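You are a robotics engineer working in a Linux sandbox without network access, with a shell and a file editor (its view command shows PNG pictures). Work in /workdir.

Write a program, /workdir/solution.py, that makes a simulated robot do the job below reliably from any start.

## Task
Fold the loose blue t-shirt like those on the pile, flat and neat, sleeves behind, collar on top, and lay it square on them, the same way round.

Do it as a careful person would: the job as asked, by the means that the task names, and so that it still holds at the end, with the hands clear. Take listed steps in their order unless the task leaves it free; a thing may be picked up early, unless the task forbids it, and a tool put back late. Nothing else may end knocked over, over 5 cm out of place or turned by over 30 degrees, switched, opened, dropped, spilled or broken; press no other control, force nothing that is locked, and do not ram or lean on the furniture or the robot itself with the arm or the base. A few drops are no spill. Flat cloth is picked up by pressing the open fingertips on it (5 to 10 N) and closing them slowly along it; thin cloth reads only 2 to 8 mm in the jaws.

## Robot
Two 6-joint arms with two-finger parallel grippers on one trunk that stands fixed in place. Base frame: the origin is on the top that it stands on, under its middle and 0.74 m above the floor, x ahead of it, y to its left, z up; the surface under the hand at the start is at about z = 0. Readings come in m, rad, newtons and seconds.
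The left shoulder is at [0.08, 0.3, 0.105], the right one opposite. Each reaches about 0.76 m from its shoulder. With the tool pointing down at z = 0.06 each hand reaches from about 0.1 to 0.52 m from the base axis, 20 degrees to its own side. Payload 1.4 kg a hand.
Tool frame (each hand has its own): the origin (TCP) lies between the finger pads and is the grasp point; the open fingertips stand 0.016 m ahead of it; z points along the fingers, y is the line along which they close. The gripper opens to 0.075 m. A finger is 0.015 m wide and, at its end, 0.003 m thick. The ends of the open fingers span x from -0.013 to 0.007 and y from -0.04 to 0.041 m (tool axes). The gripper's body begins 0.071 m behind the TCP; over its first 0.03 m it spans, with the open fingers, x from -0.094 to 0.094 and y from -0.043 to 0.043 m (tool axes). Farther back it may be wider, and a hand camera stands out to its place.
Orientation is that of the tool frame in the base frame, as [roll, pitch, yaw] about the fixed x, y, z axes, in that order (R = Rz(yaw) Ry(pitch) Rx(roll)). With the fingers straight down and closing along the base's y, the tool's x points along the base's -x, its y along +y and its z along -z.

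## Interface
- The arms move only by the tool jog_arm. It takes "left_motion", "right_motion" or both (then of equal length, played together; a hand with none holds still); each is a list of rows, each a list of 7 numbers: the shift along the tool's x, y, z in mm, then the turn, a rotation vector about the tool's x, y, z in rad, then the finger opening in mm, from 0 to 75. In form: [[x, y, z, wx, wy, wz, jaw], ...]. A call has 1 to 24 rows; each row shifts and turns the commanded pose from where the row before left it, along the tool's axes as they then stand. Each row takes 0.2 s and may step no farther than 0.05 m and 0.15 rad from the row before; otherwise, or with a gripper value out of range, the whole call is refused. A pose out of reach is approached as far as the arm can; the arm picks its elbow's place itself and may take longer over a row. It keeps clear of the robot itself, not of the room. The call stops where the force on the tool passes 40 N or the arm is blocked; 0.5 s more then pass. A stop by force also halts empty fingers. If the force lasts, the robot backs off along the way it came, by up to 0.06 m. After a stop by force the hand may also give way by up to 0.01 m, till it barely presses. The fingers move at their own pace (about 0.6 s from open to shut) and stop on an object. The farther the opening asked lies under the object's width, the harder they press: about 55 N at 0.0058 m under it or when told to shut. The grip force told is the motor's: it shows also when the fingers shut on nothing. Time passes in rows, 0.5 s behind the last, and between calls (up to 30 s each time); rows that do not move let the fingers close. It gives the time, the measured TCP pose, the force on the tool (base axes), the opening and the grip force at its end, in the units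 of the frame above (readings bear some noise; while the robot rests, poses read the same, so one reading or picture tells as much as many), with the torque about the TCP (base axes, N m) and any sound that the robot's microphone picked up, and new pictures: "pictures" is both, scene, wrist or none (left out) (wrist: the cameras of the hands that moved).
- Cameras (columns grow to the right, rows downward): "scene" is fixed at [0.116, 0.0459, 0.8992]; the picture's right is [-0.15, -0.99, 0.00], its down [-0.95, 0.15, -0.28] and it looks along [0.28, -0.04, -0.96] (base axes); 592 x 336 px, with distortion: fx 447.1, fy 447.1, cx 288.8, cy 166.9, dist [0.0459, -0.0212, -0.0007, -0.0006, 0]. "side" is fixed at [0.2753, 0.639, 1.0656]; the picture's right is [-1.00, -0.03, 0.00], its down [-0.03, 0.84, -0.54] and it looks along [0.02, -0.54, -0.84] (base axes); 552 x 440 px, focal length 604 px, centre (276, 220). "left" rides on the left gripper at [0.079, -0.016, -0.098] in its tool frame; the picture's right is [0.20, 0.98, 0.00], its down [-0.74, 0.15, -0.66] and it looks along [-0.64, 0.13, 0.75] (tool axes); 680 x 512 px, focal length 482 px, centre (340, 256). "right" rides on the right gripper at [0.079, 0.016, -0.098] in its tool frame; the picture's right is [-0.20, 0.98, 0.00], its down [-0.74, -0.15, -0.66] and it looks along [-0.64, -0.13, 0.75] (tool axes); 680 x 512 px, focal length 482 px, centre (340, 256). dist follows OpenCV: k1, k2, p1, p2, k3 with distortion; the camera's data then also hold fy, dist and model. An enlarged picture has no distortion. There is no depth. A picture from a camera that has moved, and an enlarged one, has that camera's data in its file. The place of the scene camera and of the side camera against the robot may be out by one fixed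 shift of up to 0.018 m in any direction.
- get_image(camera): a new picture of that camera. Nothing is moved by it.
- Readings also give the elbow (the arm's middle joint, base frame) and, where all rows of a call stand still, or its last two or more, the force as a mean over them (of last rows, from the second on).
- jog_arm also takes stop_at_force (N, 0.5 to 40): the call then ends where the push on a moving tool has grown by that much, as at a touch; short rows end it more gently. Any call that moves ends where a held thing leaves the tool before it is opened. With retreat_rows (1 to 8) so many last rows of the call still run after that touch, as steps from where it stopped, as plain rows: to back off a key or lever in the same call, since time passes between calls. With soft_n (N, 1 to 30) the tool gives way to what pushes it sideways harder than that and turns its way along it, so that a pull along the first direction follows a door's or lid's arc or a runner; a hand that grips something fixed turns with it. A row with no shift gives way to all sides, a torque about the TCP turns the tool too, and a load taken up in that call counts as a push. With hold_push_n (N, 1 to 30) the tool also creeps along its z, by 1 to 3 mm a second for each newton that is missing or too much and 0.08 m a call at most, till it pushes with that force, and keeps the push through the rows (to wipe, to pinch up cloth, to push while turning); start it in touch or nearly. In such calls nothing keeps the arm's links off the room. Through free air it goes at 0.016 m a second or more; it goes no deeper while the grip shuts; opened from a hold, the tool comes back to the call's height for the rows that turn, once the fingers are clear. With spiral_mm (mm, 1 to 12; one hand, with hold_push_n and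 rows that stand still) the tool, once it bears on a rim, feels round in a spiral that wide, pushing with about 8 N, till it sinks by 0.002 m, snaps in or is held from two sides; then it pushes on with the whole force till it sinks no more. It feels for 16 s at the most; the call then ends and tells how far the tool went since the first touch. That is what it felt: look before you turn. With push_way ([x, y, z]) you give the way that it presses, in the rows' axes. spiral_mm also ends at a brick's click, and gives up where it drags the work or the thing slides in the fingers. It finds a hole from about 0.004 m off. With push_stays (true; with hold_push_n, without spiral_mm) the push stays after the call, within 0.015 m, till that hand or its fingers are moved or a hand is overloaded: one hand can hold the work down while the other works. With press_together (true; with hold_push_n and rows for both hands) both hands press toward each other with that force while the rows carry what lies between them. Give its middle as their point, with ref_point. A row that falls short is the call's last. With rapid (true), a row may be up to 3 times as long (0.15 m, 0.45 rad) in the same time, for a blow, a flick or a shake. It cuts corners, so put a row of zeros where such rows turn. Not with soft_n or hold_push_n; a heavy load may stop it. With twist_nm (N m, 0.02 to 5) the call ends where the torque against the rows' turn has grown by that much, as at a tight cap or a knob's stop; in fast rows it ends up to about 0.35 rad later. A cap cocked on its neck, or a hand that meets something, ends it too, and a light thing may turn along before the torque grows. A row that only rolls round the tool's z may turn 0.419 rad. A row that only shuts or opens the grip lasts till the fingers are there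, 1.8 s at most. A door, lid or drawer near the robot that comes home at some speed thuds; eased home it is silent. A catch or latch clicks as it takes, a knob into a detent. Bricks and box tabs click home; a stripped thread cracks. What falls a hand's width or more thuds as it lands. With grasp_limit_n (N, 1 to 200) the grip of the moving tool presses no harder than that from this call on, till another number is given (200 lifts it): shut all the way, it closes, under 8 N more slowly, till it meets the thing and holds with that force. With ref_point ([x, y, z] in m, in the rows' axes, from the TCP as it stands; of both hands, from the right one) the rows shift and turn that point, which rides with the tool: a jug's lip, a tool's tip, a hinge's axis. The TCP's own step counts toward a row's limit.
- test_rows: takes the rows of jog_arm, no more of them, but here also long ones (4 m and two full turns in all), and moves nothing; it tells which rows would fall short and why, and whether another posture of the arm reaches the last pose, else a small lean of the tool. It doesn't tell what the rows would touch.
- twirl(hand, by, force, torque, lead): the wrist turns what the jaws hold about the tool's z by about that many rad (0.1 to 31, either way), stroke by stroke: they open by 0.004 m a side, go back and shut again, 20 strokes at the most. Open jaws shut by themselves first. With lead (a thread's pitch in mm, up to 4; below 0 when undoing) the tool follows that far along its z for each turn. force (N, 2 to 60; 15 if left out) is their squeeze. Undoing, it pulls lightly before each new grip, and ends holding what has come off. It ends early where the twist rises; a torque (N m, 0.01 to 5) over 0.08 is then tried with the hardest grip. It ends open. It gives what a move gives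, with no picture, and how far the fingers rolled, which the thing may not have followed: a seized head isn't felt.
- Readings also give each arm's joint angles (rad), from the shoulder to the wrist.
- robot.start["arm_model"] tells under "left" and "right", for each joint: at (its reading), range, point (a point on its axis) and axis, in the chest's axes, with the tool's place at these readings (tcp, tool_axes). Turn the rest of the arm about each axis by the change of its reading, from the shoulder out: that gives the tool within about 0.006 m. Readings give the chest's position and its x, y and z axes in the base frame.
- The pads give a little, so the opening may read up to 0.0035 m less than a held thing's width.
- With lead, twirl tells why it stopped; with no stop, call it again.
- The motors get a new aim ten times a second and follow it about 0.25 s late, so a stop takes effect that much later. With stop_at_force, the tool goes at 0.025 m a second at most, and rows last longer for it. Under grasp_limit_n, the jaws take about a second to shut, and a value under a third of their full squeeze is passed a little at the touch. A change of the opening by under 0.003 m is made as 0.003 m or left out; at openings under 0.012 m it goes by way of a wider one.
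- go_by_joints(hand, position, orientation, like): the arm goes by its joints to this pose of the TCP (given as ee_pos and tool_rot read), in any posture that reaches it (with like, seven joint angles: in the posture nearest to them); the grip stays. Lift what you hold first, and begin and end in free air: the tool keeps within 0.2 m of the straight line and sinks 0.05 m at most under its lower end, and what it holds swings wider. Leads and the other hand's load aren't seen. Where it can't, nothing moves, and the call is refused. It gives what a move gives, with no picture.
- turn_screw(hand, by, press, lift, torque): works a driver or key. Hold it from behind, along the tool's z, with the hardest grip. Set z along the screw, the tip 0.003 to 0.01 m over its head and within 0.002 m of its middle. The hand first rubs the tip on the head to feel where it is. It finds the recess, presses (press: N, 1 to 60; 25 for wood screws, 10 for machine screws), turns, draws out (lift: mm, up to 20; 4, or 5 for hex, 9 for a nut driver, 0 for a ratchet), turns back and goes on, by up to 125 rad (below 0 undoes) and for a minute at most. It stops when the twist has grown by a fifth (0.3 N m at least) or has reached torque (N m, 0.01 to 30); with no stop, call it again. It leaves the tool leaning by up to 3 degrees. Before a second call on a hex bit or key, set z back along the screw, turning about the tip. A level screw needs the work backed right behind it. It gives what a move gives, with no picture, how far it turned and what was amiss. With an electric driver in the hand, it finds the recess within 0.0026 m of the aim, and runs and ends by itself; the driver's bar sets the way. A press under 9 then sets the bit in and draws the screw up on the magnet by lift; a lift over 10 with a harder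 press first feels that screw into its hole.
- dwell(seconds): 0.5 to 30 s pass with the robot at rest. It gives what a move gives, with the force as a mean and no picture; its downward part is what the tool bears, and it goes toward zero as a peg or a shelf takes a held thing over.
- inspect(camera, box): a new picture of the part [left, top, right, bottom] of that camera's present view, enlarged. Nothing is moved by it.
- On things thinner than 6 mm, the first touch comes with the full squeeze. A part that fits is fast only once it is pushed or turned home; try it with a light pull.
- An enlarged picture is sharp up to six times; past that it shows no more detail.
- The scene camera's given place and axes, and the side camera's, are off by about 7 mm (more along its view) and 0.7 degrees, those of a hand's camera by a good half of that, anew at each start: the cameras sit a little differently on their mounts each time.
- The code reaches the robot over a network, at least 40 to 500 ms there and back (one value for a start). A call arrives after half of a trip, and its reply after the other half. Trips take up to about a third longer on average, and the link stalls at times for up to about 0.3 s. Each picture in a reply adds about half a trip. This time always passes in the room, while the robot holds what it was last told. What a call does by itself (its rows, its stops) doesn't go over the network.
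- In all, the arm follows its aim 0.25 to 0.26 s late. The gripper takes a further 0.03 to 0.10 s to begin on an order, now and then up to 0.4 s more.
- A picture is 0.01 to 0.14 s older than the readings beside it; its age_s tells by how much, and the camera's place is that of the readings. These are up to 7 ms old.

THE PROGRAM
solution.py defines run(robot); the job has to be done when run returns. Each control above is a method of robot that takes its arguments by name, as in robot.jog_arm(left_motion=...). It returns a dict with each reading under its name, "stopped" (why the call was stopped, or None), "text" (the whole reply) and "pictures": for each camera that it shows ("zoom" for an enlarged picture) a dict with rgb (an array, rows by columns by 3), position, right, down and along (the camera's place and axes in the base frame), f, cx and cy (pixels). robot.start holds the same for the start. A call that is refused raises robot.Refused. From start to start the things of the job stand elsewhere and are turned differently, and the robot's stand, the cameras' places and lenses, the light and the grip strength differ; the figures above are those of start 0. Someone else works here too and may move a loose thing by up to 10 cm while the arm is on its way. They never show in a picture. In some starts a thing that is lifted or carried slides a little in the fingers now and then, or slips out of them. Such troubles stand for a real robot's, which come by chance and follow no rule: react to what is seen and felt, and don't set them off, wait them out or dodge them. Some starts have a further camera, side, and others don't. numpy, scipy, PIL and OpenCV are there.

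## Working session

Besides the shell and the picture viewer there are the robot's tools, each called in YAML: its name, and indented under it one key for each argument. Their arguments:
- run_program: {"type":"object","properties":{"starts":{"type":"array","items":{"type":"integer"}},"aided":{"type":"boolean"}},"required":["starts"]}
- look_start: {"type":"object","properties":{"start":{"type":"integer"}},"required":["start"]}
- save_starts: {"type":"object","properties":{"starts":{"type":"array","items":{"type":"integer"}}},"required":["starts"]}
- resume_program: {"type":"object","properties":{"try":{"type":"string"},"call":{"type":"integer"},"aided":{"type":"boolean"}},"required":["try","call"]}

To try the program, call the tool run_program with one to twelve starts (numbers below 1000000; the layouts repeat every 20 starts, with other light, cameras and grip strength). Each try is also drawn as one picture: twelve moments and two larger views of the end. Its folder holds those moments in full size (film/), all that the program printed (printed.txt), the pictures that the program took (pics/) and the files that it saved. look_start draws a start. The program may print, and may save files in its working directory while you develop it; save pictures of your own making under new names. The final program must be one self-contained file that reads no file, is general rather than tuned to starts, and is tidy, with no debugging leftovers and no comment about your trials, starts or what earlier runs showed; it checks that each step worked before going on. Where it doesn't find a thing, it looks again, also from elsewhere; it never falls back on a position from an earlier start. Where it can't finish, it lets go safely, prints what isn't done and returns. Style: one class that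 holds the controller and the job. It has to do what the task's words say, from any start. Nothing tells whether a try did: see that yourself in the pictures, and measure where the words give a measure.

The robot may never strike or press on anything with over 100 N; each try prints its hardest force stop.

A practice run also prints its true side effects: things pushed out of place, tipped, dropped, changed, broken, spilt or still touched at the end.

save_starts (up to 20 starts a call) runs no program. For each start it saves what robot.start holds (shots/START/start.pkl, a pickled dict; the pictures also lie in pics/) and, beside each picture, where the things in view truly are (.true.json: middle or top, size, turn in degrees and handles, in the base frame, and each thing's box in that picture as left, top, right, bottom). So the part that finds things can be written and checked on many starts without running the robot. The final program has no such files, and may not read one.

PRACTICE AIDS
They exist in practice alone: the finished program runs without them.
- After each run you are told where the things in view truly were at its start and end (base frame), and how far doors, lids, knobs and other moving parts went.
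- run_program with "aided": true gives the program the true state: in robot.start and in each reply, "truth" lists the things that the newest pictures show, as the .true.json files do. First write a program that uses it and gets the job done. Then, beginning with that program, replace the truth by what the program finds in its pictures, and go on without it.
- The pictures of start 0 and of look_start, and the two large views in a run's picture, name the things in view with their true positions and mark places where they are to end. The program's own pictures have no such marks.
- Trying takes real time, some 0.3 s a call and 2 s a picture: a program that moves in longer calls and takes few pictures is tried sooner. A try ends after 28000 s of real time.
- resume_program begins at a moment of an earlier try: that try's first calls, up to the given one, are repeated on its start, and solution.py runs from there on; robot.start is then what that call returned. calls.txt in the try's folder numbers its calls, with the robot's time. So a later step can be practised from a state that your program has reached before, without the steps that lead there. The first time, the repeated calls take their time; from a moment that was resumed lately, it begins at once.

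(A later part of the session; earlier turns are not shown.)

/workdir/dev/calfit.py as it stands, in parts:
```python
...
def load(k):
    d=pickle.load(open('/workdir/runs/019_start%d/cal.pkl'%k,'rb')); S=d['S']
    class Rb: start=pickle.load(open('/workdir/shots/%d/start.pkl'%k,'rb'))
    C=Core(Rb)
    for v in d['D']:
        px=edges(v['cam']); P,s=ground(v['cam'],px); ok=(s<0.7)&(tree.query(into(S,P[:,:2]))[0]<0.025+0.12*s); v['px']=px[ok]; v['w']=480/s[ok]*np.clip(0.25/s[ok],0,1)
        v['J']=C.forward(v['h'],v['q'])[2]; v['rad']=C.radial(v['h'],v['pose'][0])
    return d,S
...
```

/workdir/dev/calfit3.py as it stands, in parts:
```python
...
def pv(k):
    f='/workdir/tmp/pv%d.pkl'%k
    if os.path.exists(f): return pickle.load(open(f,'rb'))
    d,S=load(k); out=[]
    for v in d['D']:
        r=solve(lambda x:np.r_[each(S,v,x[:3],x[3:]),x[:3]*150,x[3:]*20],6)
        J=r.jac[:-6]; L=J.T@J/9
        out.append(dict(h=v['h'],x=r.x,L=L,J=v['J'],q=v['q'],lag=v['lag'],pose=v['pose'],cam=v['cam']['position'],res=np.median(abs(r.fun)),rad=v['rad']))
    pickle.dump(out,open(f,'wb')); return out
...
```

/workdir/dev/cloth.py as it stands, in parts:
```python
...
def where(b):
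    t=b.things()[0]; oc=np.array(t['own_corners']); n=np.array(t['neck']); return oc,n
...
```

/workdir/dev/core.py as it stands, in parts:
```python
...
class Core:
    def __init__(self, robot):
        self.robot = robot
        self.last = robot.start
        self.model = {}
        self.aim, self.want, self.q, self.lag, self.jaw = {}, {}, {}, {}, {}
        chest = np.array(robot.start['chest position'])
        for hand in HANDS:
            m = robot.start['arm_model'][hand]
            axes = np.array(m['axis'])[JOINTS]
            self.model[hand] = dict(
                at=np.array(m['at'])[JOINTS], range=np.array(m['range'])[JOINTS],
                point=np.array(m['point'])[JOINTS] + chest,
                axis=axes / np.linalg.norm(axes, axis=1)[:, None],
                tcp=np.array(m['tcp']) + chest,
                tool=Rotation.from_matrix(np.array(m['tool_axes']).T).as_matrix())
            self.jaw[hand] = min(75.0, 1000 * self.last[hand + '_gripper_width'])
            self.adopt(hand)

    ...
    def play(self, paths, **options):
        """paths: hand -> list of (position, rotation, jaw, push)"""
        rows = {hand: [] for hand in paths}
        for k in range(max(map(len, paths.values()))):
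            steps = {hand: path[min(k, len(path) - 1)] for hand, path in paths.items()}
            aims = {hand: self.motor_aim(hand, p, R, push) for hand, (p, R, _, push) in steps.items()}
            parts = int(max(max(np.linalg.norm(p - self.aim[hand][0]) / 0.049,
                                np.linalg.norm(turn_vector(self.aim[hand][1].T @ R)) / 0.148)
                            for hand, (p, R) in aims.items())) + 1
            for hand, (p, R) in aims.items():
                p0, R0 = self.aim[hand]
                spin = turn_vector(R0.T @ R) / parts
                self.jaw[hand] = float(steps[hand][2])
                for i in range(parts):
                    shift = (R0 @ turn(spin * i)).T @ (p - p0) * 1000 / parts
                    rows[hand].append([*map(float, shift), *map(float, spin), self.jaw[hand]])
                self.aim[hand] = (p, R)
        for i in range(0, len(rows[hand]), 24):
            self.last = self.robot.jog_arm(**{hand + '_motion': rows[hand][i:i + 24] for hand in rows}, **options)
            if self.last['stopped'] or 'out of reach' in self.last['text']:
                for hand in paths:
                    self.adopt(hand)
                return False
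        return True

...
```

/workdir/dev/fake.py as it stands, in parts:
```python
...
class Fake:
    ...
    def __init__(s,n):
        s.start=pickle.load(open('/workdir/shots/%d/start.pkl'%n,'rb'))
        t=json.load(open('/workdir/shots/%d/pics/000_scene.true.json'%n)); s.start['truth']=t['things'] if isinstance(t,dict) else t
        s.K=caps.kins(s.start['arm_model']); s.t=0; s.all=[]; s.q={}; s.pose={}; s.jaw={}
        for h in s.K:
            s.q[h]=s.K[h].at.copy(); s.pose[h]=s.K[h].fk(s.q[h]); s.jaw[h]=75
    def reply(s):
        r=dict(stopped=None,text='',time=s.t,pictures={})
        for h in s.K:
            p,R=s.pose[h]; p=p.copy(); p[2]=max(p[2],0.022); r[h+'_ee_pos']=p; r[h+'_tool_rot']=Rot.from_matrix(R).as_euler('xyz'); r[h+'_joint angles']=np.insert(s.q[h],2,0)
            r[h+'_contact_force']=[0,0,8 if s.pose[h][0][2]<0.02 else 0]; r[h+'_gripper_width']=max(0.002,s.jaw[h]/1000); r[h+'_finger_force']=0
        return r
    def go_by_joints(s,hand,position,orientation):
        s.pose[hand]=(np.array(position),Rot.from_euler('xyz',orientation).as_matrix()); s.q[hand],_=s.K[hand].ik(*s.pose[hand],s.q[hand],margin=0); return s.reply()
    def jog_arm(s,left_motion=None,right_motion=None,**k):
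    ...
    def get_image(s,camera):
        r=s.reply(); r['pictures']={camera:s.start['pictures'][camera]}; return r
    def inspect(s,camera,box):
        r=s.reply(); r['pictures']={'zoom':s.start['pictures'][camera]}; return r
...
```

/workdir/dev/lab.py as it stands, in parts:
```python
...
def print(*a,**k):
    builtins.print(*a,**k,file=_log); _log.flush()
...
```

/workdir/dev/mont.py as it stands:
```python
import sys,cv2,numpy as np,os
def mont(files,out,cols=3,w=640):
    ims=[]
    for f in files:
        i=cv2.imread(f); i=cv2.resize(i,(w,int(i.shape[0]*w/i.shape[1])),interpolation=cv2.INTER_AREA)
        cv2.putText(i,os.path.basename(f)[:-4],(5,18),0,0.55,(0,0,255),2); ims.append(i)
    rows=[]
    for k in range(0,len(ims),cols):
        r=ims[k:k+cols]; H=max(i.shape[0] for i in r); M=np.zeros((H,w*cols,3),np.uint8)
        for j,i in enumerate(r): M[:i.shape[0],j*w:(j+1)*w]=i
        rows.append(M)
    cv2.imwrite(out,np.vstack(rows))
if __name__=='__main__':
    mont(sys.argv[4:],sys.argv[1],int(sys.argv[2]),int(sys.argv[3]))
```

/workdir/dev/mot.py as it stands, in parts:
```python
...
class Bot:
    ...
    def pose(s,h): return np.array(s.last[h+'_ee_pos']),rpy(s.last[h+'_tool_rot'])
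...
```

```bash
cd /workdir; cat > dev/p1.py <<'EOF'
"""Folds a t-shirt that lies face down and lays it on a pile of folded ones.

A frame is (x, y, yaw) on the table. In a frame, u runs toward the collar and v to the left of it.
A pose of a hand is (position, rotation, jaw opening in mm, downward push in N).
"""
import cv2
import numpy as np
from scipy.optimize import least_squares, lsq_linear
from scipy.spatial import cKDTree
from scipy.spatial.transform import Rotation

HANDS = ('left', 'right')
SIDE = {'left': 1, 'right': -1}
UP = np.array([0.0, 0.0, 1.0])
DOWN = np.diag([-1.0, 1.0, -1.0])

# The arm: its moving joints, their stiffness (N m / rad) and how far friction makes them trail (rad).
JOINTS = [0, 1, 3, 4, 5, 6]
STIFFNESS = np.array([80.0, 80.0, 80.0, 10.0, 10.0, 10.0])
LAG_RISING = np.array([0.007, 0.013, 0.015, 0.018, 0.018, 0.020])
LAG_FALLING = np.array([0.007, 0.013, 0.023, 0.018, 0.018, 0.020])
TIP = 0.016

# Likely size of the unknown errors: a camera's shift and turn, then an arm's base shift and joint offsets.
SCENE_SPREAD = np.repeat([0.012, 0.01], 3)
HAND_SPREAD = np.repeat([0.003, 0.006, 0.01, 0.03, 0.03], 3)

# The cut of the shirt, from the middle of its hem.
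HALF_SHIRT = np.array([(0, 0), (0, 0.1665), (0.263, 0.1675), (0.2505, 0.206), (0.336, 0.260), (0.349, 0.253),
                       (0.393, 0.178), (0.436, 0.074), (0.451, 0.054), (0.441, 0.038), (0.435, 0)])
SHIRT = np.r_[HALF_SHIRT, HALF_SHIRT[-2:0:-1] * [1, -1]]

# The part of the table that is mapped, and the map's cell.
MAP_LOW, MAP_HIGH, CELL = np.array([0.0, -0.42]), np.array([0.7, 0.7]), 0.002


def turn(vector):
    return cv2.Rodrigues(np.asarray(vector, float))[0]


def turn_vector(matrix):
    return Rotation.from_matrix(matrix).as_rotvec()


def wrapped(angle):
    return (angle + np.pi) % (2 * np.pi) - np.pi


def heading(yaw):
    return np.array([np.cos(yaw), np.sin(yaw), 0.0])


def tool(yaw, lean=0.0, toward=0.0):
    """A tool turned by yaw whose fingers lean out of the vertical in the direction 'toward'."""
    return turn(-lean * heading(toward + np.pi / 2)) @ turn(yaw * UP) @ DOWN


def place(frame, u, v, z=0.0):
    return np.array([frame[0], frame[1], z]) + u * heading(frame[2]) + v * heading(frame[2] + np.pi / 2)


def into(frame, points):
    return (points[..., :2] - frame[:2]) @ turn(frame[2] * UP)[:2, :2]


def out_of(frame, points):
    return points @ turn(frame[2] * UP)[:2, :2].T + frame[:2]


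def outline_gap(polygon):
    """A function that gives the signed distance of points from the polygon's outline."""
    ends = zip(polygon, np.roll(polygon, -1, 0))
    dots = np.concatenate([np.linspace(a, b, int(np.linalg.norm(b - a) / 0.001) + 1, endpoint=False) for a, b in ends])
    normals = (np.roll(dots, -1, 0) - dots)[:, ::-1] * [-1, 1]
    tree = cKDTree(dots)

    def gap(points):
        distance, nearest = tree.query(points)
        offset = np.sum((points - dots[nearest]) * normals[nearest], 1) / np.linalg.norm(normals[nearest], axis=1)
        return np.where(distance > 0.002, np.copysign(distance, offset), offset)
    return gap


def project(camera, points):
    offset = np.asarray(points, float) - camera['position']
    depth = np.maximum(offset @ camera['along'], 1e-6)
    x, y = offset @ camera['right'] / depth, offset @ camera['down'] / depth
    if 'dist' in camera:
        k1, k2, p1, p2, k3 = camera['dist']
        r2 = np.minimum(x * x + y * y, 1.5)
        gain = 1 + r2 * (k1 + r2 * (k2 + r2 * k3))
        x, y = x * gain + 2 * p1 * x * y + p2 * (r2 + 2 * x * x), y * gain + p1 * (r2 + 2 * y * y) + 2 * p2 * x * y
    return np.stack([camera['cx'] + camera['f'] * x, camera['cy'] + camera.get('fy', camera['f']) * y], -1)


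def sight_lines(camera, pixels):
    lens = np.array([[camera['f'], 0, camera['cx']], [0, camera.get('fy', camera['f']), camera['cy']], [0, 0, 1]], float)
    if not len(pixels):
        return np.zeros((0, 3))
    flat = cv2.undistortPoints(pixels[:, None], lens, np.array(camera.get('dist', np.zeros(5)), float))[:, 0]
    return np.c_[flat, np.ones(len(flat))]


def on_plane(camera, lines, z):
    """Where the sight lines meet the plane at height z, and how far off that is."""
    ways = lines @ np.array([camera['right'], camera['down'], camera['along']])
    reach = (z - camera['position'][2]) / np.minimum(ways[:, 2], -1e-3)
    return (camera['position'] + ways * reach[:, None])[:, :2], reach


def top_view(camera, image, z):
    """The image laid on the plane at height z: rows along x, columns along y, zero where unseen."""
    x, y = np.meshgrid(*(np.arange(a, b, CELL) for a, b in zip(MAP_LOW, MAP_HIGH)), indexing='ij')
    pixel = np.clip(project(camera, np.stack([x, y, np.full_like(x, z)], -1)) - 0.5, -9, 1e4).astype(np.float32)
    return cv2.remap(image.astype(np.float32), pixel[..., 0], pixel[..., 1], cv2.INTER_LINEAR)


def grown(mask, size):
    return cv2.dilate(mask.astype(np.uint8), np.ones((size, size))) > 0


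def shrunk(mask, size):
    return cv2.erode(mask.astype(np.uint8), np.ones((size, size))) > 0


def cloth_and_table(rgb):
    """Masks of the blue cloth and of the light table top."""
    smooth = cv2.GaussianBlur(rgb.astype(np.float32), (0, 0), 0.8)
    red = smooth[..., 0]
    blue = (smooth[..., 2] - red) / (smooth.sum(-1) + 30) > 0.07
    cloth = grown(shrunk(blue, 5), 5)
    return cloth, (red > 0.5 * np.percentile(red, 90)) & ~cloth


def cloth_edge(camera):
    """Sight lines to the places where the cloth ends on the bare table."""
    cloth, table = cloth_and_table(camera['rgb'])
    hidden = grown(shrunk(~cloth & ~table, 7), 15)
    rows, columns = np.nonzero(cloth & ~shrunk(cloth, 3) & grown(table, 7) & ~hidden)
    return sight_lines(camera, np.c_[columns, rows] + 0.5)


def best_match(evidence, polygon, yaws):
    """The frame in which the polygon covers most cloth and is ringed by most table, and its score (1 at best)."""
    cell, half = 3 * CELL, int(np.abs(polygon).max() * 1.2 / (3 * CELL)) + 6
    coarse = cv2.blur(evidence, (3, 3))[::3, ::3]
    best = (-np.inf, None)
    for yaw in yaws:
        shape = np.zeros((2 * half + 1, 2 * half + 1), np.uint8)
        cv2.fillPoly(shape, [np.round(out_of(np.array([0, 0, yaw]), polygon)[:, ::-1] / cell + half).astype(np.int32)], 1)
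        weights = (2.0 * shape - grown(shape, 7)).astype(np.float32)
        score = cv2.filter2D(coarse, -1, weights / np.abs(weights).sum(), borderType=cv2.BORDER_CONSTANT)
        at = np.unravel_index(score.argmax(), score.shape)
        if score[at] > best[0]:
            best = (score[at], np.r_[MAP_LOW + cell * np.array(at), yaw])
    return best[1], best[0]


class GiveUp(Exception):
    pass


class ShirtFolder:
    def __init__(self, robot):
        self.robot = robot
        self.last = robot.start
        self.errors = {'scene': np.zeros(6), 'left': np.zeros(15), 'right': np.zeros(15)}
        self.model, self.aim, self.q, self.lag, self.jaw = {}, {}, {}, {}, {}
        chest = np.array(robot.start['chest position'])
        for hand in HANDS:
            m = robot.start['arm_model'][hand]
            axes = np.array(m['axis'])[JOINTS]
            self.model[hand] = dict(
                at=np.array(m['at'])[JOINTS], range=np.array(m['range'])[JOINTS],
                point=np.array(m['point'])[JOINTS] + chest, axis=axes / np.linalg.norm(axes, axis=1)[:, None],
                tcp=np.array(m['tcp']) + chest, tool=Rotation.from_matrix(np.array(m['tool_axes']).T).as_matrix())
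            self.jaw[hand] = min(75.0, 1000 * self.last[hand + '_gripper_width'])

    # Kinematics

    def forward(self, hand, q):
        """The tool's pose as the robot reads it at these joint angles, and its Jacobian."""
        m = self.model[hand]
        R, t = np.eye(3), np.zeros(3)
        points, axes = np.empty((6, 3)), np.empty((6, 3))
        for i in range(6):
            points[i], axes[i] = R @ m['point'][i] + t, R @ m['axis'][i]
            step = turn(axes[i] * (q[i] - m['at'][i]))
            R, t = step @ R, step @ (t - points[i]) + points[i]
        p = R @ m['tcp'] + t
        return p, R @ m['tool'], np.r_[np.cross(axes, p - points).T, axes.T]

    def actual(self, hand, q):
        """The same with the arm's errors put right."""
        p, R, J = self.forward(hand, q + self.errors[hand][9:])
        return p + self.errors[hand][6:9], R, J

    def inverse(self, hand, p, R, q=None):
        """Joint angles that truly reach p, as near to the rotation R as the arm can be there."""
        m = self.model[hand]
        if q is None:
            q = m['at'].copy()
            radial = self.radial(hand, p)
            q[0] = radial * m['axis'][0, 2]
            q[5] = np.clip(wrapped(np.arctan2(-R[0, 1], R[1, 1]) - radial) * m['axis'][5, 2], -2, 2)
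        weight = np.array([1, 1, 1, 0.05, 0.05, 0.05])
        low, high = m['range'][:, 0] + 0.05, m['range'][:, 1] - 0.05
        low[2] = 0.45
        q = np.clip(q, low, high)
        for _ in range(30):
            at, rot, J = self.actual(hand, q)
            error = np.r_[p - at, cv2.Rodrigues(R @ rot.T)[0].ravel()] * weight
            change = lsq_linear(np.r_[J * weight[:, None], 1e-3 * np.eye(6)], np.r_[error, np.zeros(6)], method='bvls',
                                bounds=(np.maximum(low - q, -0.4), np.minimum(high - q, 0.4))).x
            q = q + change
            if np.abs(change).max() < 2e-3:
                break
        return q

    def radial(self, hand, p):
        base = self.model[hand]['point'][0]
        return np.arctan2(p[1] - base[1], p[0] - base[0])

    def joints(self, hand):
        return np.array(self.last[hand + '_joint angles'])[JOINTS]

    def measured(self, hand):
        return self.actual(hand, self.joints(hand))[:2]

    def planned(self, hand):
        return self.actual(hand, self.q[hand])[:2]

    # Motion

    def anchor(self, hand):
        """Gives the arm an absolute aim where it stands, so that the relative rows start from a known pose."""
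        self.q[hand], self.lag[hand] = self.joints(hand), np.zeros(6)
        p, R = np.array(self.last[hand + '_ee_pos']), self.last[hand + '_tool_rot']
        self.aim[hand] = (p, Rotation.from_euler('xyz', R).as_matrix())
        self.last = self.robot.go_by_joints(hand=hand, position=p.tolist(), orientation=list(R))

    def motor_aim(self, hand, p, R, push):
        """The pose to command so that the soft joints, with their friction, reach p and R and bear down with push."""
        q = self.inverse(hand, p, R, self.q[hand])
        self.lag[hand] = np.clip(self.lag[hand] + 4 * (q - self.q[hand]), -LAG_FALLING, LAG_RISING)
        self.q[hand] = q
        give = push * self.actual(hand, q)[2][2] / STIFFNESS
        limits = self.model[hand]['range']
        return self.forward(hand, np.clip(q + self.lag[hand] - give, limits[:, 0] + 0.01, limits[:, 1] - 0.01))[:2]

    def play(self, paths, **options):
        """Moves the hands together along their lists of poses."""
        rows = {hand: [] for hand in paths}
        for k in range(max(map(len, paths.values()))):
            steps = {hand: path[min(k, len(path) - 1)] for hand, path in paths.items()}
            aims = {hand: self.motor_aim(hand, p, R, push) for hand, (p, R, _, push) in steps.items()}
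            parts = int(max(max(np.linalg.norm(p - self.aim[hand][0]) / 0.049,
                                np.linalg.norm(turn_vector(self.aim[hand][1].T @ R)) / 0.148)
                            for hand, (p, R) in aims.items())) + 1
            for hand, (p, R) in aims.items():
                p0, R0 = self.aim[hand]
                spin = turn_vector(R0.T @ R) / parts
                self.jaw[hand] = float(steps[hand][2])
                for i in range(parts):
                    shift = (R0 @ turn(spin * i)).T @ (p - p0) * 1000 / parts
                    rows[hand].append([*map(float, shift), *map(float, spin), self.jaw[hand]])
                self.aim[hand] = (p, R)
        for i in range(0, len(rows[hand]), 24):
            self.last = self.robot.jog_arm(**{hand + '_motion': rows[hand][i:i + 24] for hand in rows}, **options)
            if self.last['stopped'] or 'out of reach' in self.last['text']:
                for hand in paths:
                    self.anchor(hand)
                return False
        return True

    def line(self, hand, *stops, step=0.025, start=None):
        """Poses along straight lines through the stops."""
        p0, R0, jaw0, push0 = start or (*self.planned(hand), self.jaw[hand], 0.0)
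        path = []
        for p, R, jaw, push in stops:
            spin = turn_vector(R0.T @ R)
            n = int(max(np.linalg.norm(p - p0) / step, np.linalg.norm(spin) / 0.11)) + 1
            path += [(p0 + (p - p0) * t, R0 @ turn(spin * t), jaw0 + (jaw - jaw0) * t, push0 + (push - push0) * t)
                     for t in np.arange(1, n + 1) / n]
            p0, R0, jaw0, push0 = p, R, jaw, push
        return path

    def swing(self, hand, p, R, jaw):
        """Poses of a free move by the joints that doesn't dip on its way."""
        q0, q1 = self.q[hand], self.inverse(hand, p, R)
        p0, R0, _ = self.actual(hand, q0)
        p1, R1, _ = self.actual(hand, q1)
        n = int(max(np.linalg.norm(p1 - p0) / 0.036, np.linalg.norm(turn_vector(R0.T @ R1)) / 0.115)) + 1
        path = []
        for t in np.arange(1, n + 1) / n:
            at, rot, _ = self.actual(hand, q0 + (q1 - q0) * t)
            at[2] = max(at[2], p0[2] + (p1[2] - p0[2]) * t)
            path.append((at, rot, jaw, 0.0))
        return path

    @staticmethod
    def touching(spot, R, jaw):
        """The TCP's place when the middle of the fingertips is over the spot and their lowest corner at its height."""
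        return spot - TIP * R[:, 2] + UP * (abs(R[2, 1]) * (jaw / 2000 + 0.002) + abs(R[2, 0]) * 0.005)

    # Seeing

    def snap(self, name):
        self.last = self.robot.get_image(camera=name)
        return dict(self.last['pictures'][name], name=name, q=self.joints(name) if name in HANDS else None)

    def corrected(self, view):
        """The picture with its camera's errors put right."""
        name, errors = view['name'], self.errors[view['name']]
        if name in HANDS:
            p, R, _ = self.forward(name, view['q'])
            true_p, true_R, _ = self.actual(name, view['q'])
            position = true_p + true_R @ (R.T @ (view['position'] - p) + errors[:3])
            rotation = true_R @ turn(errors[3:6]) @ R.T
        else:
            position, rotation = view['position'] + errors[:3], turn(errors[3:6])
        return dict(view, position=position, **{axis: rotation @ view[axis] for axis in ('right', 'down', 'along')})

    def evidence(self, view, z):
        """A map that is 1 on cloth, -1 on the table and 0 where neither is seen."""
        cloth, table = cloth_and_table(view['rgb'])
        return top_view(self.corrected(view), 1.0 * cloth - table, z)

    def fit_cameras(self, views, shirt):
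        """Fits the shirt's frame and the errors of these cameras and arms to the flat shirt's outline."""
        gap = outline_gap(SHIRT)
        names = sorted({view['name'] for view in views})
        spreads = [HAND_SPREAD if name in HANDS else SCENE_SPREAD for name in names]
        sightings = []
        for view in views:
            lines = cloth_edge(view)
            points, reach = on_plane(self.corrected(view), lines, 0.002)
            leeway = 0.025 + 0.12 * reach * (view['name'] in HANDS)
            chosen = np.flatnonzero(np.abs(gap(into(shirt, points))) < np.minimum(leeway, 0.09))
            chosen = chosen[::len(chosen) // 150 + 1]
            noise = 0.0005 + 0.008 * reach[chosen] ** 2 if view['name'] in HANDS else 0.001
            sightings.append((view, lines[chosen], noise))

        def misfits(x):
            for name, spread, part in zip(names, spreads, np.split(x[3:], np.cumsum([len(s) for s in spreads]))):
                self.errors[name] = part * spread
            frame = shirt + 0.01 * x[:3]
            return [gap(into(frame, on_plane(self.corrected(view), lines, 0.002)[0])) / noise
                    for view, lines, noise in sightings]

        def cost(x, scale):
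            misfit = np.concatenate(misfits(x))
            return np.r_[misfit / np.sqrt(1 + np.abs(misfit) / scale + (misfit / scale) ** 2), 4 * x[3:]]

        x = np.concatenate([np.zeros(3)] + [self.errors[name] / spread for name, spread in zip(names, spreads)])
        for scale in (30, 8, 3):
            x = least_squares(cost, x, args=(scale,), max_nfev=8).x
        return shirt + 0.01 * x[:3], [np.mean(np.abs(m) < 4) if len(m) else 0.0 for m in misfits(x)]
EOF
cat > dev/t1.py <<'EOF'
import sys,pickle,time; sys.path.insert(0,'/workdir/dev')
from p1 import *
np.set_printoptions(precision=1,suppress=True,linewidth=200)
sub=eval(sys.argv[1])
for k in (0,1,2,4,6,7):
    d=pickle.load(open('/workdir/runs/019_start%d/cal.pkl'%k,'rb')); pv=pickle.load(open('/workdir/tmp/pv%d.pkl'%k,'rb'))
    class Rb: start=pickle.load(open('/workdir/shots/%d/start.pkl'%k,'rb'))
    b=ShirtFolder(Rb); sc=dict(d['scene'],name='scene'); t=time.process_time()
    S,score=best_match(b.evidence(sc,0.002),SHIRT-[0.25,0],np.radians(np.arange(-180,180,6))); S[:2]=place(S,-0.25,0)[:2]
    S,q=b.fit_cameras([sc],S); e0=(S-d['S'])*[1000,1000,57]; t1=time.process_time()-t
    V=[dict(v['cam'],name=v['h'],q=v['q']) for i,v in enumerate(d['D']) if i%10 in sub]
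    S,q=b.fit_cameras([sc]+V,S)
    print(k,'score %.2f'%score,e0,(S-d['S'])*[1000,1000,57],np.array(q)*100,'t %.1f %.1f'%(t1,time.process_time()-t))
    for h in HANDS:
        E=[]
        for v in pv:
            if v['h']==h and np.sqrt(np.diag(np.linalg.inv(v['L']+np.eye(6)))[:3]).max()<0.0035:
                p,R,_=b.actual(h,v['q']); p0,R0=v['pose']; pt=p0+v['x'][:3]; pt[:2]=out_of(S,into(d['S'],pt))
                E.append(np.r_[(p-pt)*1000,np.degrees(turn_vector(R@R0.T)-v['x'][3:])])
        print('    ',h,len(E),'mean',np.mean(E,0),'sd',np.std(E,0))
EOF
python3 dev/t1.py "(1,3,7)"
```

```text
0 score 0.91 [1.6 4.5 0.2] [-14.    5.   -0.1] [100.  100.   95.7 100.  100.   95.9 100. ] t 0.4 6.8
     left 6 mean [ 0.9  0.8  2.1 -0.1  1.  -0. ] sd [0.9 1.8 2.3 0.6 0.7 0.6]
     right 5 mean [ 2.  -0.5 -0.8 -0.6  0.8 -0.5] sd [1.4 4.2 2.6 2.  0.7 0.6]
1 score 0.88 [ 2.4 -5.5 -0.4] [-7.9 -4.2 -0. ] [100.  100.   92.1 100.  100.   95.   96.3] t 0.3 5.8
     left 5 mean [-0.3  2.7  0.9  0.1  0.5  0.1] sd [3.  2.4 1.8 0.5 0.3 0.5]
     right 5 mean [-1.2 -1.2  0.2  0.1  1.1 -0.4] sd [1.1 1.7 3.  0.7 0.4 0.6]
2 score 0.94 [10.4 11.3  0.2] [ 9.9  1.2 -0. ] [100.  100.  100.  100.   97.1  95.7  95.1] t 0.3 5.9
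     left 3 mean [-0.5 -1.7 -0.6 -0.3  0.4  0.3] sd [4.2 4.6 2.3 0.1 0.5 1.4]
     right 5 mean [-4.  -3.6  0.1 -0.6  0.4 -0.4] sd [5.4 3.2 2.4 0.7 0.6 1.3]
4 score 0.83 [-3.7  0.1 -0.1] [-1.3  1.3 -0.3] [100.   99.3  95.2 100.  100.   94.  100. ] t 0.3 5.6
     left 6 mean [ 0.1  0.9  0.3  0.4  0.7 -0.2] sd [1.9 2.3 1.5 0.3 0.1 0.4]
     right 2 mean [-5.3 -3.2 -0.3 -0.5  0.6 -0.7] sd [1.5 2.2 1.2 0.1 0.2 0.1]
6 score 0.91 [12.7 -9.   0.1] [16.5  0.1 -0.1] [100.  100.   95.1 100.   99.3  79.6 100. ] t 0.3 5.8
     left 3 mean [-0.9  2.6  2.5  0.5 -0.4 -0.5] sd [1.3 2.  4.2 0.4 0.7 0. ]
     right 7 mean [-1.1 -1.   0.1 -0.3  0.3 -0.4] sd [1.5 2.7 2.3 0.5 0.4 1. ]
7 score 0.89 [11.6  8.3  0.1] [-2.2 -1.2  0.5] [100.  100.   98.6 100.  100.   98.5 100. ] t 0.4 7.0
     left 7 mean [2.2 2.2 0.3 0.1 0.2 0.8] sd [1.8 2.8 1.4 0.3 0.2 0.3]
     right 1 mean [-8.7 -0.1 -0.3 -0.4  0.9  0.3] sd [0. 0. 0. 0. 0. 0.]
```

```bash
cd /workdir; python3 - <<'EOF'
s=open('dev/p1.py').read()
s=s.replace("HAND_SPREAD = np.repeat([0.003, 0.006, 0.01, 0.03, 0.03], 3)","HAND_SPREAD = np.repeat([0.003, 0.006, 0.02, 0.03, 0.03], 3)")
s=s.replace("""            return np.r_[misfit / np.sqrt(1 + np.abs(misfit) / scale + (misfit / scale) ** 2), 4 * x[3:]]
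""","""            drift = [self.actual(view['name'], view['q'])[0] - self.forward(view['name'], view['q'])[0]
                     for view in views if view['name'] in HANDS]
            return np.r_[misfit / np.sqrt(1 + np.abs(misfit) / scale + (misfit / scale) ** 2),
                         4 * x[3:], 400 * np.ravel(drift)]
""")
open('dev/p1.py','w').write(s)
EOF
python3 dev/t1.py "(1,3,7)" | grep score
cat > dev/p2.py <<'EOF'

    def find_shirt(self):
        """The flat shirt's frame in the scene picture, and the share of the seen edge that fits its cut."""
        view = self.snap('scene')
        frame, score = best_match(self.evidence(view, 0.002), SHIRT - [0.25, 0], np.radians(np.arange(-180, 180, 6)))
        frame[:2] = place(frame, -0.25, 0)[:2]
        gap = outline_gap(SHIRT)
        points = on_plane(self.corrected(view), cloth_edge(view), 0.002)[0]
        points = points[np.abs(gap(into(frame, points))) < 0.03]
        fit = least_squares(lambda x: gap(into(x, points) / x[3]), [*frame, 1.0], loss='cauchy', f_scale=0.003, x_scale=0.01)
        frame = fit.x[:3].copy()
        frame[:2] = place(frame, 0.25 * (fit.x[3] - 1), 0)[:2]
        return frame, score, np.mean(np.abs(fit.fun) < 0.005)

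    def outline(self, frame, around, z):
        """The outline, in the frame, of the piece of cloth that lies at the point 'around' in the scene picture."""
        view = self.snap('scene')
        evidence = self.evidence(view, z)
        shapes = cv2.findContours((evidence > 0).astype(np.uint8), cv2.RETR_EXTERNAL, cv2.CHAIN_APPROX_NONE)[0]
        at = tuple(((around[:2] - MAP_LOW) / CELL)[::-1])
        shape = max((s for s in shapes if len(s) > 100), key=lambda s: cv2.pointPolygonTest(s, at, True))
        return into(frame, shape[:, 0, ::-1] * CELL + MAP_LOW)

    # Handling

    def go(self, goals):
        """Swings the hands to (position, rotation, jaw)."""
        return self.play({hand: self.swing(hand, *goal) for hand, goal in goals.items()})

    def park(self, *hands):
        rest = {'left': (np.array([0.22, 0.47, 0.14]), tool(0.8, 0.1, 0.8), 75),
                'right': (np.array([0.3, -0.3, 0.13]), tool(0.0, 0.1, 0.0), 75)}
        self.go({hand: rest[hand] for hand in hands})

    def overhead(self, spot):
        """A picture from the left hand's camera, looking straight down on the spot."""
        radial = self.radial('left', spot)
        R = tool(radial + np.pi / 2, 0.7, radial - np.pi / 2)
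        self.go({'left': (np.array([spot[0], spot[1], 0.18]), R, 75)})
        return self.snap('left')

    def press(self, spots, push):
        """Sets open fingertips down from above; spots: hand -> (spot, rotation, jaw)."""
        paths = {}
        for hand, (spot, R, jaw) in spots.items():
            p = self.touching(spot, R, jaw)
            paths[hand] = self.line(hand, (p + 0.01 * UP, R, jaw, 0), (p, R, jaw, 0)) + [(p, R, jaw, push)] * 2
        return self.play(paths)

    def hover(self, spots, height=0.05):
        return self.go({hand: (self.touching(spot, R, jaw) + height * UP, R, jaw) for hand, (spot, R, jaw) in spots.items()})

    def rise(self, hands, height=0.07):
        poses = {hand: self.planned(hand) for hand in hands}
        return self.play({hand: [(p, R, self.jaw[hand], 0)] + self.line(hand, (p + height * UP, R, self.jaw[hand], 0))
                          for hand, (p, R) in poses.items()})

    def slide_shirt(self, start, goal):
        """Slides the flat shirt over the table under both hands."""
        holds, spots = {}, {}
        for hand in HANDS:
            v = 0.135 * SIDE[hand]
            ahead = (place(goal, 0.25, v) - place(start, 0.25, v))[0]
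            holds[hand] = (0.24 + 0.08 * np.clip(ahead / 0.05, -1, 1), v)
            spot = place(start, *holds[hand], 0.002)
            spots[hand] = (spot, tool(start[2], 0.3 * (spot[0] > 0.45), start[2]), 40)
        self.hover(spots)
        self.press(spots, 4)
        way = max(np.linalg.norm(place(goal, *hold) - place(start, *hold)) for hold in holds.values())
        paths = {hand: [] for hand in HANDS}
        for t in np.linspace(0, 1, int(way / 0.015) + 3)[1:]:
            frame = start + (goal - start) * t
            for hand, (u, v) in holds.items():
                R = turn((frame[2] - start[2]) * UP) @ spots[hand][1]
                spot = place(frame, u, v + 0.003 * SIDE[hand] * min(1, 3 * t), 0.002)
                paths[hand].append((self.touching(spot, R, 40), R, 40, 4))
        self.play(paths)
        self.rise(HANDS)

    def calibrate(self, shirt):
        """Looks at the flat shirt with both hands' cameras and finds the errors of arms and cameras from its outline."""
        views = [self.snap('scene')]
        for hand in HANDS:
            side = SIDE[hand]
            for u, v, yaw, lean, toward in ((0.12, 0.12, -0.9, 0.1, -0.9), (0.38, 0.18, -2.1, 0.2, -0.8),
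                                            (0.33, 0.2, -1.57, 0.2, -1.2)):
                self.go({hand: (place(shirt, u, side * v, 0.125), tool(side * yaw, lean, side * toward), 75)})
                views.append(self.snap(hand))
            self.park(hand)
        return self.fit_cameras(views, shirt)

    def holds(self, hand):
        return self.last[hand + '_gripper_width'] > 0.0006

    def pinch(self, grips, push):
        """Pinches up edges of cloth; grips: hand -> (spot of the inner finger, way to the outer one, rotation, jaw).

        The inner finger stays on its spot while the outer one sweeps the edge toward it.
        """
        def spot(hand, jaw):
            inner, outward = grips[hand][:2]
            return inner + outward * jaw / 2000

        spots = {hand: (spot(hand, jaw), R, jaw) for hand, (_, _, R, jaw) in grips.items()}
        self.hover(spots, 0.04)
        self.press(spots, push)
        self.play({hand: [(self.touching(spot(hand, width), R, width), R, width, push)
                          for width in [*np.linspace(jaw, 0, 8)[1:], 0, 0]] for hand, (_, _, R, jaw) in grips.items()})
        return [hand for hand in grips if self.holds(hand)]

    def let_go(self, ways, wipe=0.02, jaw=30, lift=0.07):
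        """Opens the jaws and wipes the pinched edge out along the way given for each hand."""
        paths = {}
        for hand, way in ways.items():
            p, R = self.planned(hand)
            paths[hand] = [(p, R, width, 0) for width in (14, jaw, jaw)] + self.line(
                hand, (p + wipe * way + 0.006 * UP, R, jaw, 0), (p + (wipe + 0.005) * way + lift * UP, R, jaw, 0),
                step=0.02, start=(p, R, jaw, 0))
        self.play(paths)

    def fold_side(self, hand, shirt, push=4, depth=0.022, fold=0.10):
        """Takes the sleeve by its cuff and lays it, with that side of the body, over the back."""
        side = SIDE[hand]
        cuff = SHIRT[3] + 0.75 * (SHIRT[4] - SHIRT[3])
        ahead, across = heading(shirt[2]), side * heading(shirt[2] + np.pi / 2)
        outward = heading(shirt[2] + side * (np.pi / 2 + 0.55))

        def rotation(t):
            yaw = shirt[2] + side * 0.55 * (1 - t)
            return tool(yaw, 0.12 * (1 - t), yaw - side * np.pi / 2)

        start = place(shirt, cuff[0], side * cuff[1]) - depth * outward
        for attempt in range(3):
            if self.pinch({hand: (start, outward, rotation(0), 40)}, push + 2 * attempt):
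                break
            self.let_go({hand: outward}, wipe=0.005, lift=0.04)
        end = place(shirt, cuff[0] + 0.022, side * (2 * fold - cuff[1] + 0.01), 0.016 if side > 0 else 0.022)
        path = []
        for angle in np.linspace(0, np.pi, 17):
            t = (1 - np.cos(angle)) / 2
            tip = start + (end - start) * t + (0.045 * UP - 0.03 * ahead) * np.sin(angle)
            path.append((tip - TIP * rotation(t)[:, 2], rotation(t), 0, 0))
        self.play({hand: path})
        self.let_go({hand: -across})
        self.park(hand)

    def fold_half(self, strip, half_width, push=4, depth=0.022, tilt=0.08, jaw=40, inset=0.016, lean=0.48, yaw=0.0,
                  pull=0.1, height=0.11, end=0.025, end_z=0.028, end_lean=0.3, spread=0.003, wipe=0.012, opening=30):
        """Takes both shoulders and lays them on the hem."""
        ahead = heading(strip[2])
        v = {hand: SIDE[hand] * (half_width - inset) for hand in HANDS}

        def rotation(hand, forward, t=0.0):
            inward = strip[2] - SIDE[hand] * np.pi / 2
            return (turn(-forward * heading(strip[2] + np.pi / 2))
                    @ tool(inward + SIDE[hand] * yaw * (1 - 2 * t), lean, inward))

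        start = {hand: place(strip, 0.434 - depth, v[hand]) for hand in HANDS}
        empty = list(HANDS)
        for attempt in range(3):
            held = self.pinch({hand: (start[hand], heading(strip[2] + SIDE[hand] * yaw),
                                      rotation(hand, -tilt - 0.05 * attempt), jaw) for hand in empty}, push + 2 * attempt)
            empty = [hand for hand in empty if hand not in held]
            if not empty:
                break
            self.let_go({hand: ahead for hand in empty}, wipe=0.005, lift=0.04)
        paths = {}
        for hand in HANDS:
            far = start[hand] + pull * ahead + 0.025 * UP
            near = place(strip, end + pull, v[hand] + SIDE[hand] * spread, end_z)
            R = rotation(hand, 0.45)
            paths[hand] = [(*self.planned(hand), 0, 0)] + self.line(hand, (far - TIP * R[:, 2], R, 0, 0), step=0.015)
        count = max(map(len, paths.values()))
        for hand in HANDS:
            paths[hand] += paths[hand][-1:] * (count - len(paths[hand]))
            far = start[hand] + pull * ahead + 0.025 * UP
            near = place(strip, end + pull, v[hand] + SIDE[hand] * spread, end_z)
            for angle in np.linspace(0, np.pi, 21)[1:]:
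                t = (1 - np.cos(angle)) / 2
                R = rotation(hand, 0.45 + (end_lean - 0.45) * t + 0.2 * np.sin(angle), t)
                paths[hand].append((far + (near - far) * t + height * np.sin(angle) * UP - TIP * R[:, 2], R, 0, 0))
        self.play(paths)
        self.let_go({hand: -ahead for hand in HANDS}, wipe=wipe, jaw=opening, lift=0.06)
        self.park(*HANDS)

    def shove(self, start, goal, yaw, hold=(0.0, 0.0), push=4, hand='left'):
        """Slides and turns the folded shirt under the open fingertips of one hand."""
        R = tool(start[2] + yaw)
        spots = {hand: (place(start, *hold, 0.008), R, 75)}
        self.hover(spots, 0.06)
        self.press(spots, push)
        path = []
        for t in np.linspace(0, 1, int(max(np.linalg.norm((goal - start)[:2]) / 0.018, abs(goal[2] - start[2]) / 0.1)) + 3):
            frame = start + (goal - start) * t
            rotation = turn((frame[2] - start[2]) * UP) @ R
            path.append((self.touching(place(frame, *hold, 0.008), rotation, 75), rotation, 75, push))
        self.play({hand: path})
        self.rise([hand])
EOF
cat > dev/lab2.py <<'EOF'


import builtins, time, os, sys, json, pickle
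_log=open('log.txt','w')
def print(*a,**k):
    builtins.print(*a,**k,file=_log); _log.flush()
np.set_printoptions(precision=3,suppress=True,linewidth=200)
LAY={0.364:0,0.369:1,0.317:2,0.305:3,0.329:4,0.44:5,0.337:6,0.378:7,0.414:8,0.356:9,0.496:10,0.413:11,0.361:12,0.428:13,0.372:14,0.386:15,0.366:16,0.463:17,0.309:18,0.37:19}
class Lab(ShirtFolder):
    wrist=()
    def __init__(s,robot):
        super().__init__(robot); s.t0=time.time(); s.n=0; s.truth=robot.start.get('truth')
    def chain(s):
        f=sys._getframe(2); o=[]
        while f and f.f_code.co_name!='run' and len(o)<3: o.append(f.f_code.co_name); f=f.f_back
        return '.'.join(o[::-1])
    def play(s,paths,**kw):
        tag=s.chain()
        if any(tag.endswith(w) for w in s.wrist): kw['pictures']='wrist'
        ok=super().play(paths,**kw); r=s.last
        o='%s rt%.0f t%.1f %s'%(tag,time.time()-s.t0,r['time'],r['stopped'] or '')
        for h in paths:
            p,R=s.measured(h); c,C=paths[h][-1][:2]
            o+='\n    %s p%s err%s rot%s F%s w%.1f'%(h[0],np.round(p*1000).astype(int),np.round((p-c)*1000).astype(int),np.round(np.degrees(turn_vector(R@C.T))).astype(int),np.round(r[h+'_contact_force']).astype(int),r[h+'_gripper_width']*1000)
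        ex=[l for l in r['text'].split('\n') if not l.startswith(('left_','right_','chest','time:','left joints','right joints','stopped','pictures','stops so'))]
        print(o,*(['\n    >>',ex] if ex else []))
        for c,p in r.get('pictures',{}).items(): s.save(tag.split('.')[-1]+'_'+c,dict(p,name=c,q=s.joints(c)))
        return ok
    def save(s,name,p):
        f='%02d_%s'%(s.n,name); s.n+=1; p=s.corrected(p)
        cv2.imwrite(f+'.png',p['rgb'][...,::-1])
        json.dump({k:(v.tolist() if isinstance(v,np.ndarray) else v) for k,v in p.items() if k!='rgb'},open(f+'.json','w'))
    def snap(s,name):
        v=super().snap(name); s.save(s.chain().split('.')[-1]+'_'+name,v)
        if s.last.get('truth'): s.truth=s.last['truth']
        return v
    def zoom(s,name,P=(0.33,0,0),half=0.3):
        c=s.robot.start['pictures']['scene']
        uv=project(c,np.array([P]))[0]; w=c['f']*half/np.linalg.norm(np.array(P)-c['position']); H,W=c['rgb'].shape[:2]
        box=[int(max(0,uv[0]-w)),int(max(0,uv[1]-w*.8)),int(min(W,uv[0]+w)),int(min(H,uv[1]+w*.8))]
        r=s.robot.inspect(camera='scene',box=box); s.save(name,dict(r['pictures']['zoom'],name='scene'))
        if r.get('truth'): s.truth=r['truth']; print(name,s.shirt())
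    def shirt(s):
        t=s.truth; t=t['things'] if isinstance(t,dict) else t
        return ([x for x in t if x['name']=='blue t-shirt']+[None])[0]
    def true_frame(s):
        t=s.shirt(); oc=np.array(t['own_corners']); o=(oc[0]+oc[1])/2; a=np.array(t['neck'])-o
        return np.array([o[0],o[1],np.arctan2(a[1],a[0])])
EOF
cat > dev/mk.sh <<'EOF'
cd /workdir; (cat dev/p1.py dev/p2.py dev/lab2.py; cat dev/$1.py) > solution.py
EOF
cat > dev/k1.py <<'EOF'
"""kinematic check: python3 dev/k1.py 'python statements using b'"""
import sys,os; sys.path.insert(0,'/workdir/dev')
import fake
os.makedirs('/tmp/fk',exist_ok=True); os.chdir('/tmp/fk')
exec(open('/workdir/solution.py').read())
f=fake.Fake(int(os.environ.get('K',0))); b=Lab(f); b.save=lambda *a:0
for h in HANDS: b.anchor(h)
play=ShirtFolder.play
def pl(s,paths,**k):
    n=len(f.all); ok=play(s,paths,**k)
    import re
    A=np.array([[int(x) for x in re.findall(r'-?\d+',l)] for l in f.all[n:]])
    rot=[int(np.degrees(np.linalg.norm(turn_vector(s.planned(h)[1]@paths[h][-1][1].T)))) for h in paths]
    if not os.environ.get('Q') or A[:,2].min()<20 or A[:,3].min()<50 or A[:,5].max()>640 or A[:,6].min()<-390 or max(rot)>4 or A[:,1].max()>3:
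        builtins.print('%-28s n%d ik%d pair%d body%d tab%d xmax%d ymin%d'%('.'.join(x.f_code.co_name for x in (sys._getframe(3),sys._getframe(2))),A[:,0].sum(),A[:,1].max(),*A[:,2:5].min(0),A[:,5].max(),A[:,6].min()),'rot',rot)
    return ok
ShirtFolder.play=pl
exec(sys.argv[1])
EOF
echo "def run(robot): pass" > dev/e0.py; sh dev/mk.sh e0; python3 dev/k1.py "
S=np.array([0.08,0.0,0]); b.park(*HANDS); b.overhead(np.array([0.24,0.47])); b.overhead(np.array([0.3,0.37])); b.park('left')
b.fit_cameras=lambda *a:0; b.calibrate(S); b.fold_side('left',S); b.fold_side('right',S); b.fold_half(S,0.09)
"
```

```text
0 score 0.91 [1.6 4.5 0.2] [-2.7  4.9 -0.1] [100.  100.   95.  100.  100.   95.9 100. ] t 0.2 5.4
1 score 0.88 [ 2.4 -5.5 -0.4] [-2.9 -3.3 -0.1] [100.  100.   92.1 100.  100.   94.2 100. ] t 0.2 5.1
2 score 0.94 [10.4 11.3  0.2] [ 7.3 -1.  -0. ] [100.  100.  100.  100.   97.1  95.7  95.1] t 0.2 5.7
4 score 0.83 [-3.7  0.1 -0.1] [-0.4  4.2 -0.3] [100.   99.3  95.2 100.  100.   96.3 100. ] t 0.2 6.0
6 score 0.91 [12.7 -9.   0.1] [ 7.1  4.9 -0. ] [100.  100.   91.7 100.   99.3  77.5 100. ] t 0.2 5.6
7 score 0.89 [11.6  8.3  0.1] [ 1.9 -2.6  0.5] [100.  100.   98.6 100.  100.   98.5 100. ] t 0.2 4.5
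park.go                      n8 ik0 pair508 body74 tab181 xmax540 ymin-349 rot [0, 0]
overhead.go                  n16 ik0 pair510 body73 tab168 xmax323 ymin255 rot [0]
overhead.go                  n5 ik0 pair510 body137 tab170 xmax331 ymin255 rot [0]
park.go                      n13 ik0 pair509 body72 tab179 xmax330 ymin254 rot [0]
calibrate.go                 n15 ik0 pair274 body69 tab183 xmax430 ymin2 rot [0]
calibrate.go                 n11 ik0 pair270 body87 tab181 xmax528 ymin1 rot [0]
calibrate.go                 n6 ik0 pair360 body177 tab174 xmax522 ymin97 rot [0]
park.go                      n21 ik0 pair398 body69 tab179 xmax508 ymin137 rot [0]
calibrate.go                 n8 ik0 pair317 body69 tab183 xmax435 ymin-351 rot [0]
calibrate.go                 n11 ik0 pair331 body87 tab181 xmax528 ymin-345 rot [0]
calibrate.go                 n6 ik0 pair475 body177 tab174 xmax522 ymin-345 rot [0]
park.go                      n14 ik0 pair486 body72 tab180 xmax501 ymin-352 rot [0]
hover.go                     n9 ik0 pair451 body87 tab123 xmax542 ymin190 rot [0]
pinch.press                  n5 ik0 pair454 body170 tab67 xmax537 ymin190 rot [0]
fold_side.pinch              n9 ik0 pair444 body177 tab74 xmax551 ymin175 rot [0]
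<module>.fold_side           n17 ik0 pair192 body139 tab81 xmax551 ymin-115 rot [4]
fold_side.let_go             n9 ik0 pair164 body139 tab95 xmax549 ymin-130 rot [10]
park.go                      n19 ik0 pair195 body74 tab156 xmax595 ymin-90 rot [0]
hover.go                     n5 ik0 pair509 body97 tab123 xmax542 ymin-345 rot [0]
pinch.press                  n5 ik0 pair510 body170 tab67 xmax537 ymin-345 rot [0]
fold_side.pinch              n9 ik0 pair507 body177 tab74 xmax551 ymin-345 rot [0]
<module>.fold_side           n17 ik0 pair318 body139 tab81 xmax550 ymin-345 rot [4]
fold_side.let_go             n9 ik0 pair298 body139 tab100 xmax548 ymin-345 rot [10]
park.go                      n11 ik0 pair341 body77 tab163 xmax548 ymin-349 rot [0]
hover.go                     n21 ik0 pair32 body83 tab72 xmax641 ymin-345 rot [0, 0]
pinch.press                  n5 ik0 pair31 body177 tab22 xmax634 ymin-345 rot [0, 0]
fold_half.pinch              n9 ik0 pair35 body177 tab21 xmax631 ymin-345 rot [0, 0]
<module>.fold_half           n28 ik0 pair33 body76 tab34 xmax615 ymin-427 rot [0, 0]
fold_half.let_go             n7 ik0 pair44 body66 tab42 xmax223 ymin-439 rot [0, 0]
park.go                      n22 ik0 pair58 body74 tab116 xmax444 ymin-423 rot [0, 0]
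```

```bash
cd /workdir; python3 dev/k1.py "
import caps,plan
def marg(P):
    F={}; o=[]
    for h,(p,R) in P.items():
        q=b.inverse(h,p,R); F[h]=caps.frames(f.K[h],q); a,c=caps.segs(F[h],caps.C0); r=caps.C0[:,7]
        at,rot,_=b.actual(h,q)
        o.append((int(caps.body(F[h],caps.C0,caps.POLE0)*1000),int((np.minimum(a[:,1],c[:,1])-r).min()*1000),int(np.degrees(np.linalg.norm(turn_vector(rot@R.T))))))
    return 'L%d/%d R%d/%d/%d p%d'%(o[0][0],o[0][2],*o[1],caps.pair(F['left'],F['right'],caps.C0).min()*1000)
for y0 in (-0.02,0.02):
  for x in (0.2,0.24,0.28):
    o=[]
    for fw,lean in ((0,0.48),(0.3,0.48),(0.3,0.3),(0.6,0.48),(0.6,0.3)):
        P={}
        for h in HANDS:
            inw=-SIDE[h]*np.pi/2; R=turn([0,-fw,0])@tool(inw,lean,inw); P[h]=(np.array([x,y0+SIDE[h]*0.077,0.028])-TIP*R[:,2],R)
        o.append(marg(P))
    builtins.print(y0,x,' | '.join(o))
"; python3 - <<'EOF'
import json,glob
for k in range(20):
    t=json.load(open('/workdir/shots/%d/pics/000_scene.true.json'%k)); print(k,[x['name'] for x in t['things'] if 'shirt' not in x['name']],end=' ')
EOF
python3 dev/mont.py tmp/a.png 5 330 $(for k in $(seq 0 19); do echo shots/$k/pics/000_scene.png; done)
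```

```text
-0.02 0.2 L100/0 R77/-386/0 p46 | L87/0 R63/-432/0 p46 | L92/0 R66/-397/0 p-26 | L70/0 R52/-458/0 p46 | L57/0 R50/-411/0 p-31
-0.02 0.24 L132/0 R113/-359/0 p46 | L117/0 R97/-402/0 p46 | L121/0 R98/-376/0 p-15 | L100/0 R79/-436/0 p46 | L99/0 R80/-400/0 p-18
-0.02 0.28 L165/0 R150/-345/0 p46 | L141/0 R129/-373/0 p46 | L152/0 R133/-354/0 p-4 | L109/0 R89/-405/0 p46 | L133/0 R113/-380/0 p-5
0.02 0.2 L77/0 R100/-363/0 p46 | L63/0 R87/-397/0 p46 | L65/0 R93/-360/0 p-26 | L52/0 R70/-409/0 p46 | L50/0 R57/-366/0 p-31
0.02 0.24 L113/0 R132/-345/0 p46 | L97/0 R117/-375/0 p46 | L98/0 R121/-345/0 p-15 | L79/0 R100/-396/0 p46 | L80/0 R99/-359/0 p-18
0.02 0.28 L150/0 R165/-345/0 p46 | L128/0 R141/-353/0 p46 | L133/0 R152/-345/0 p-4 | L89/0 R109/-375/0 p46 | L113/0 R134/-346/0 p-5
0 [] 1 [] 2 [] 3 [] 4 [] 5 [] 6 [] 7 [] 8 [] 9 [] 10 [] 11 [] 12 [] 13 [] 14 [] 15 [] 16 [] 17 [] 18 [] 19 [] 
```

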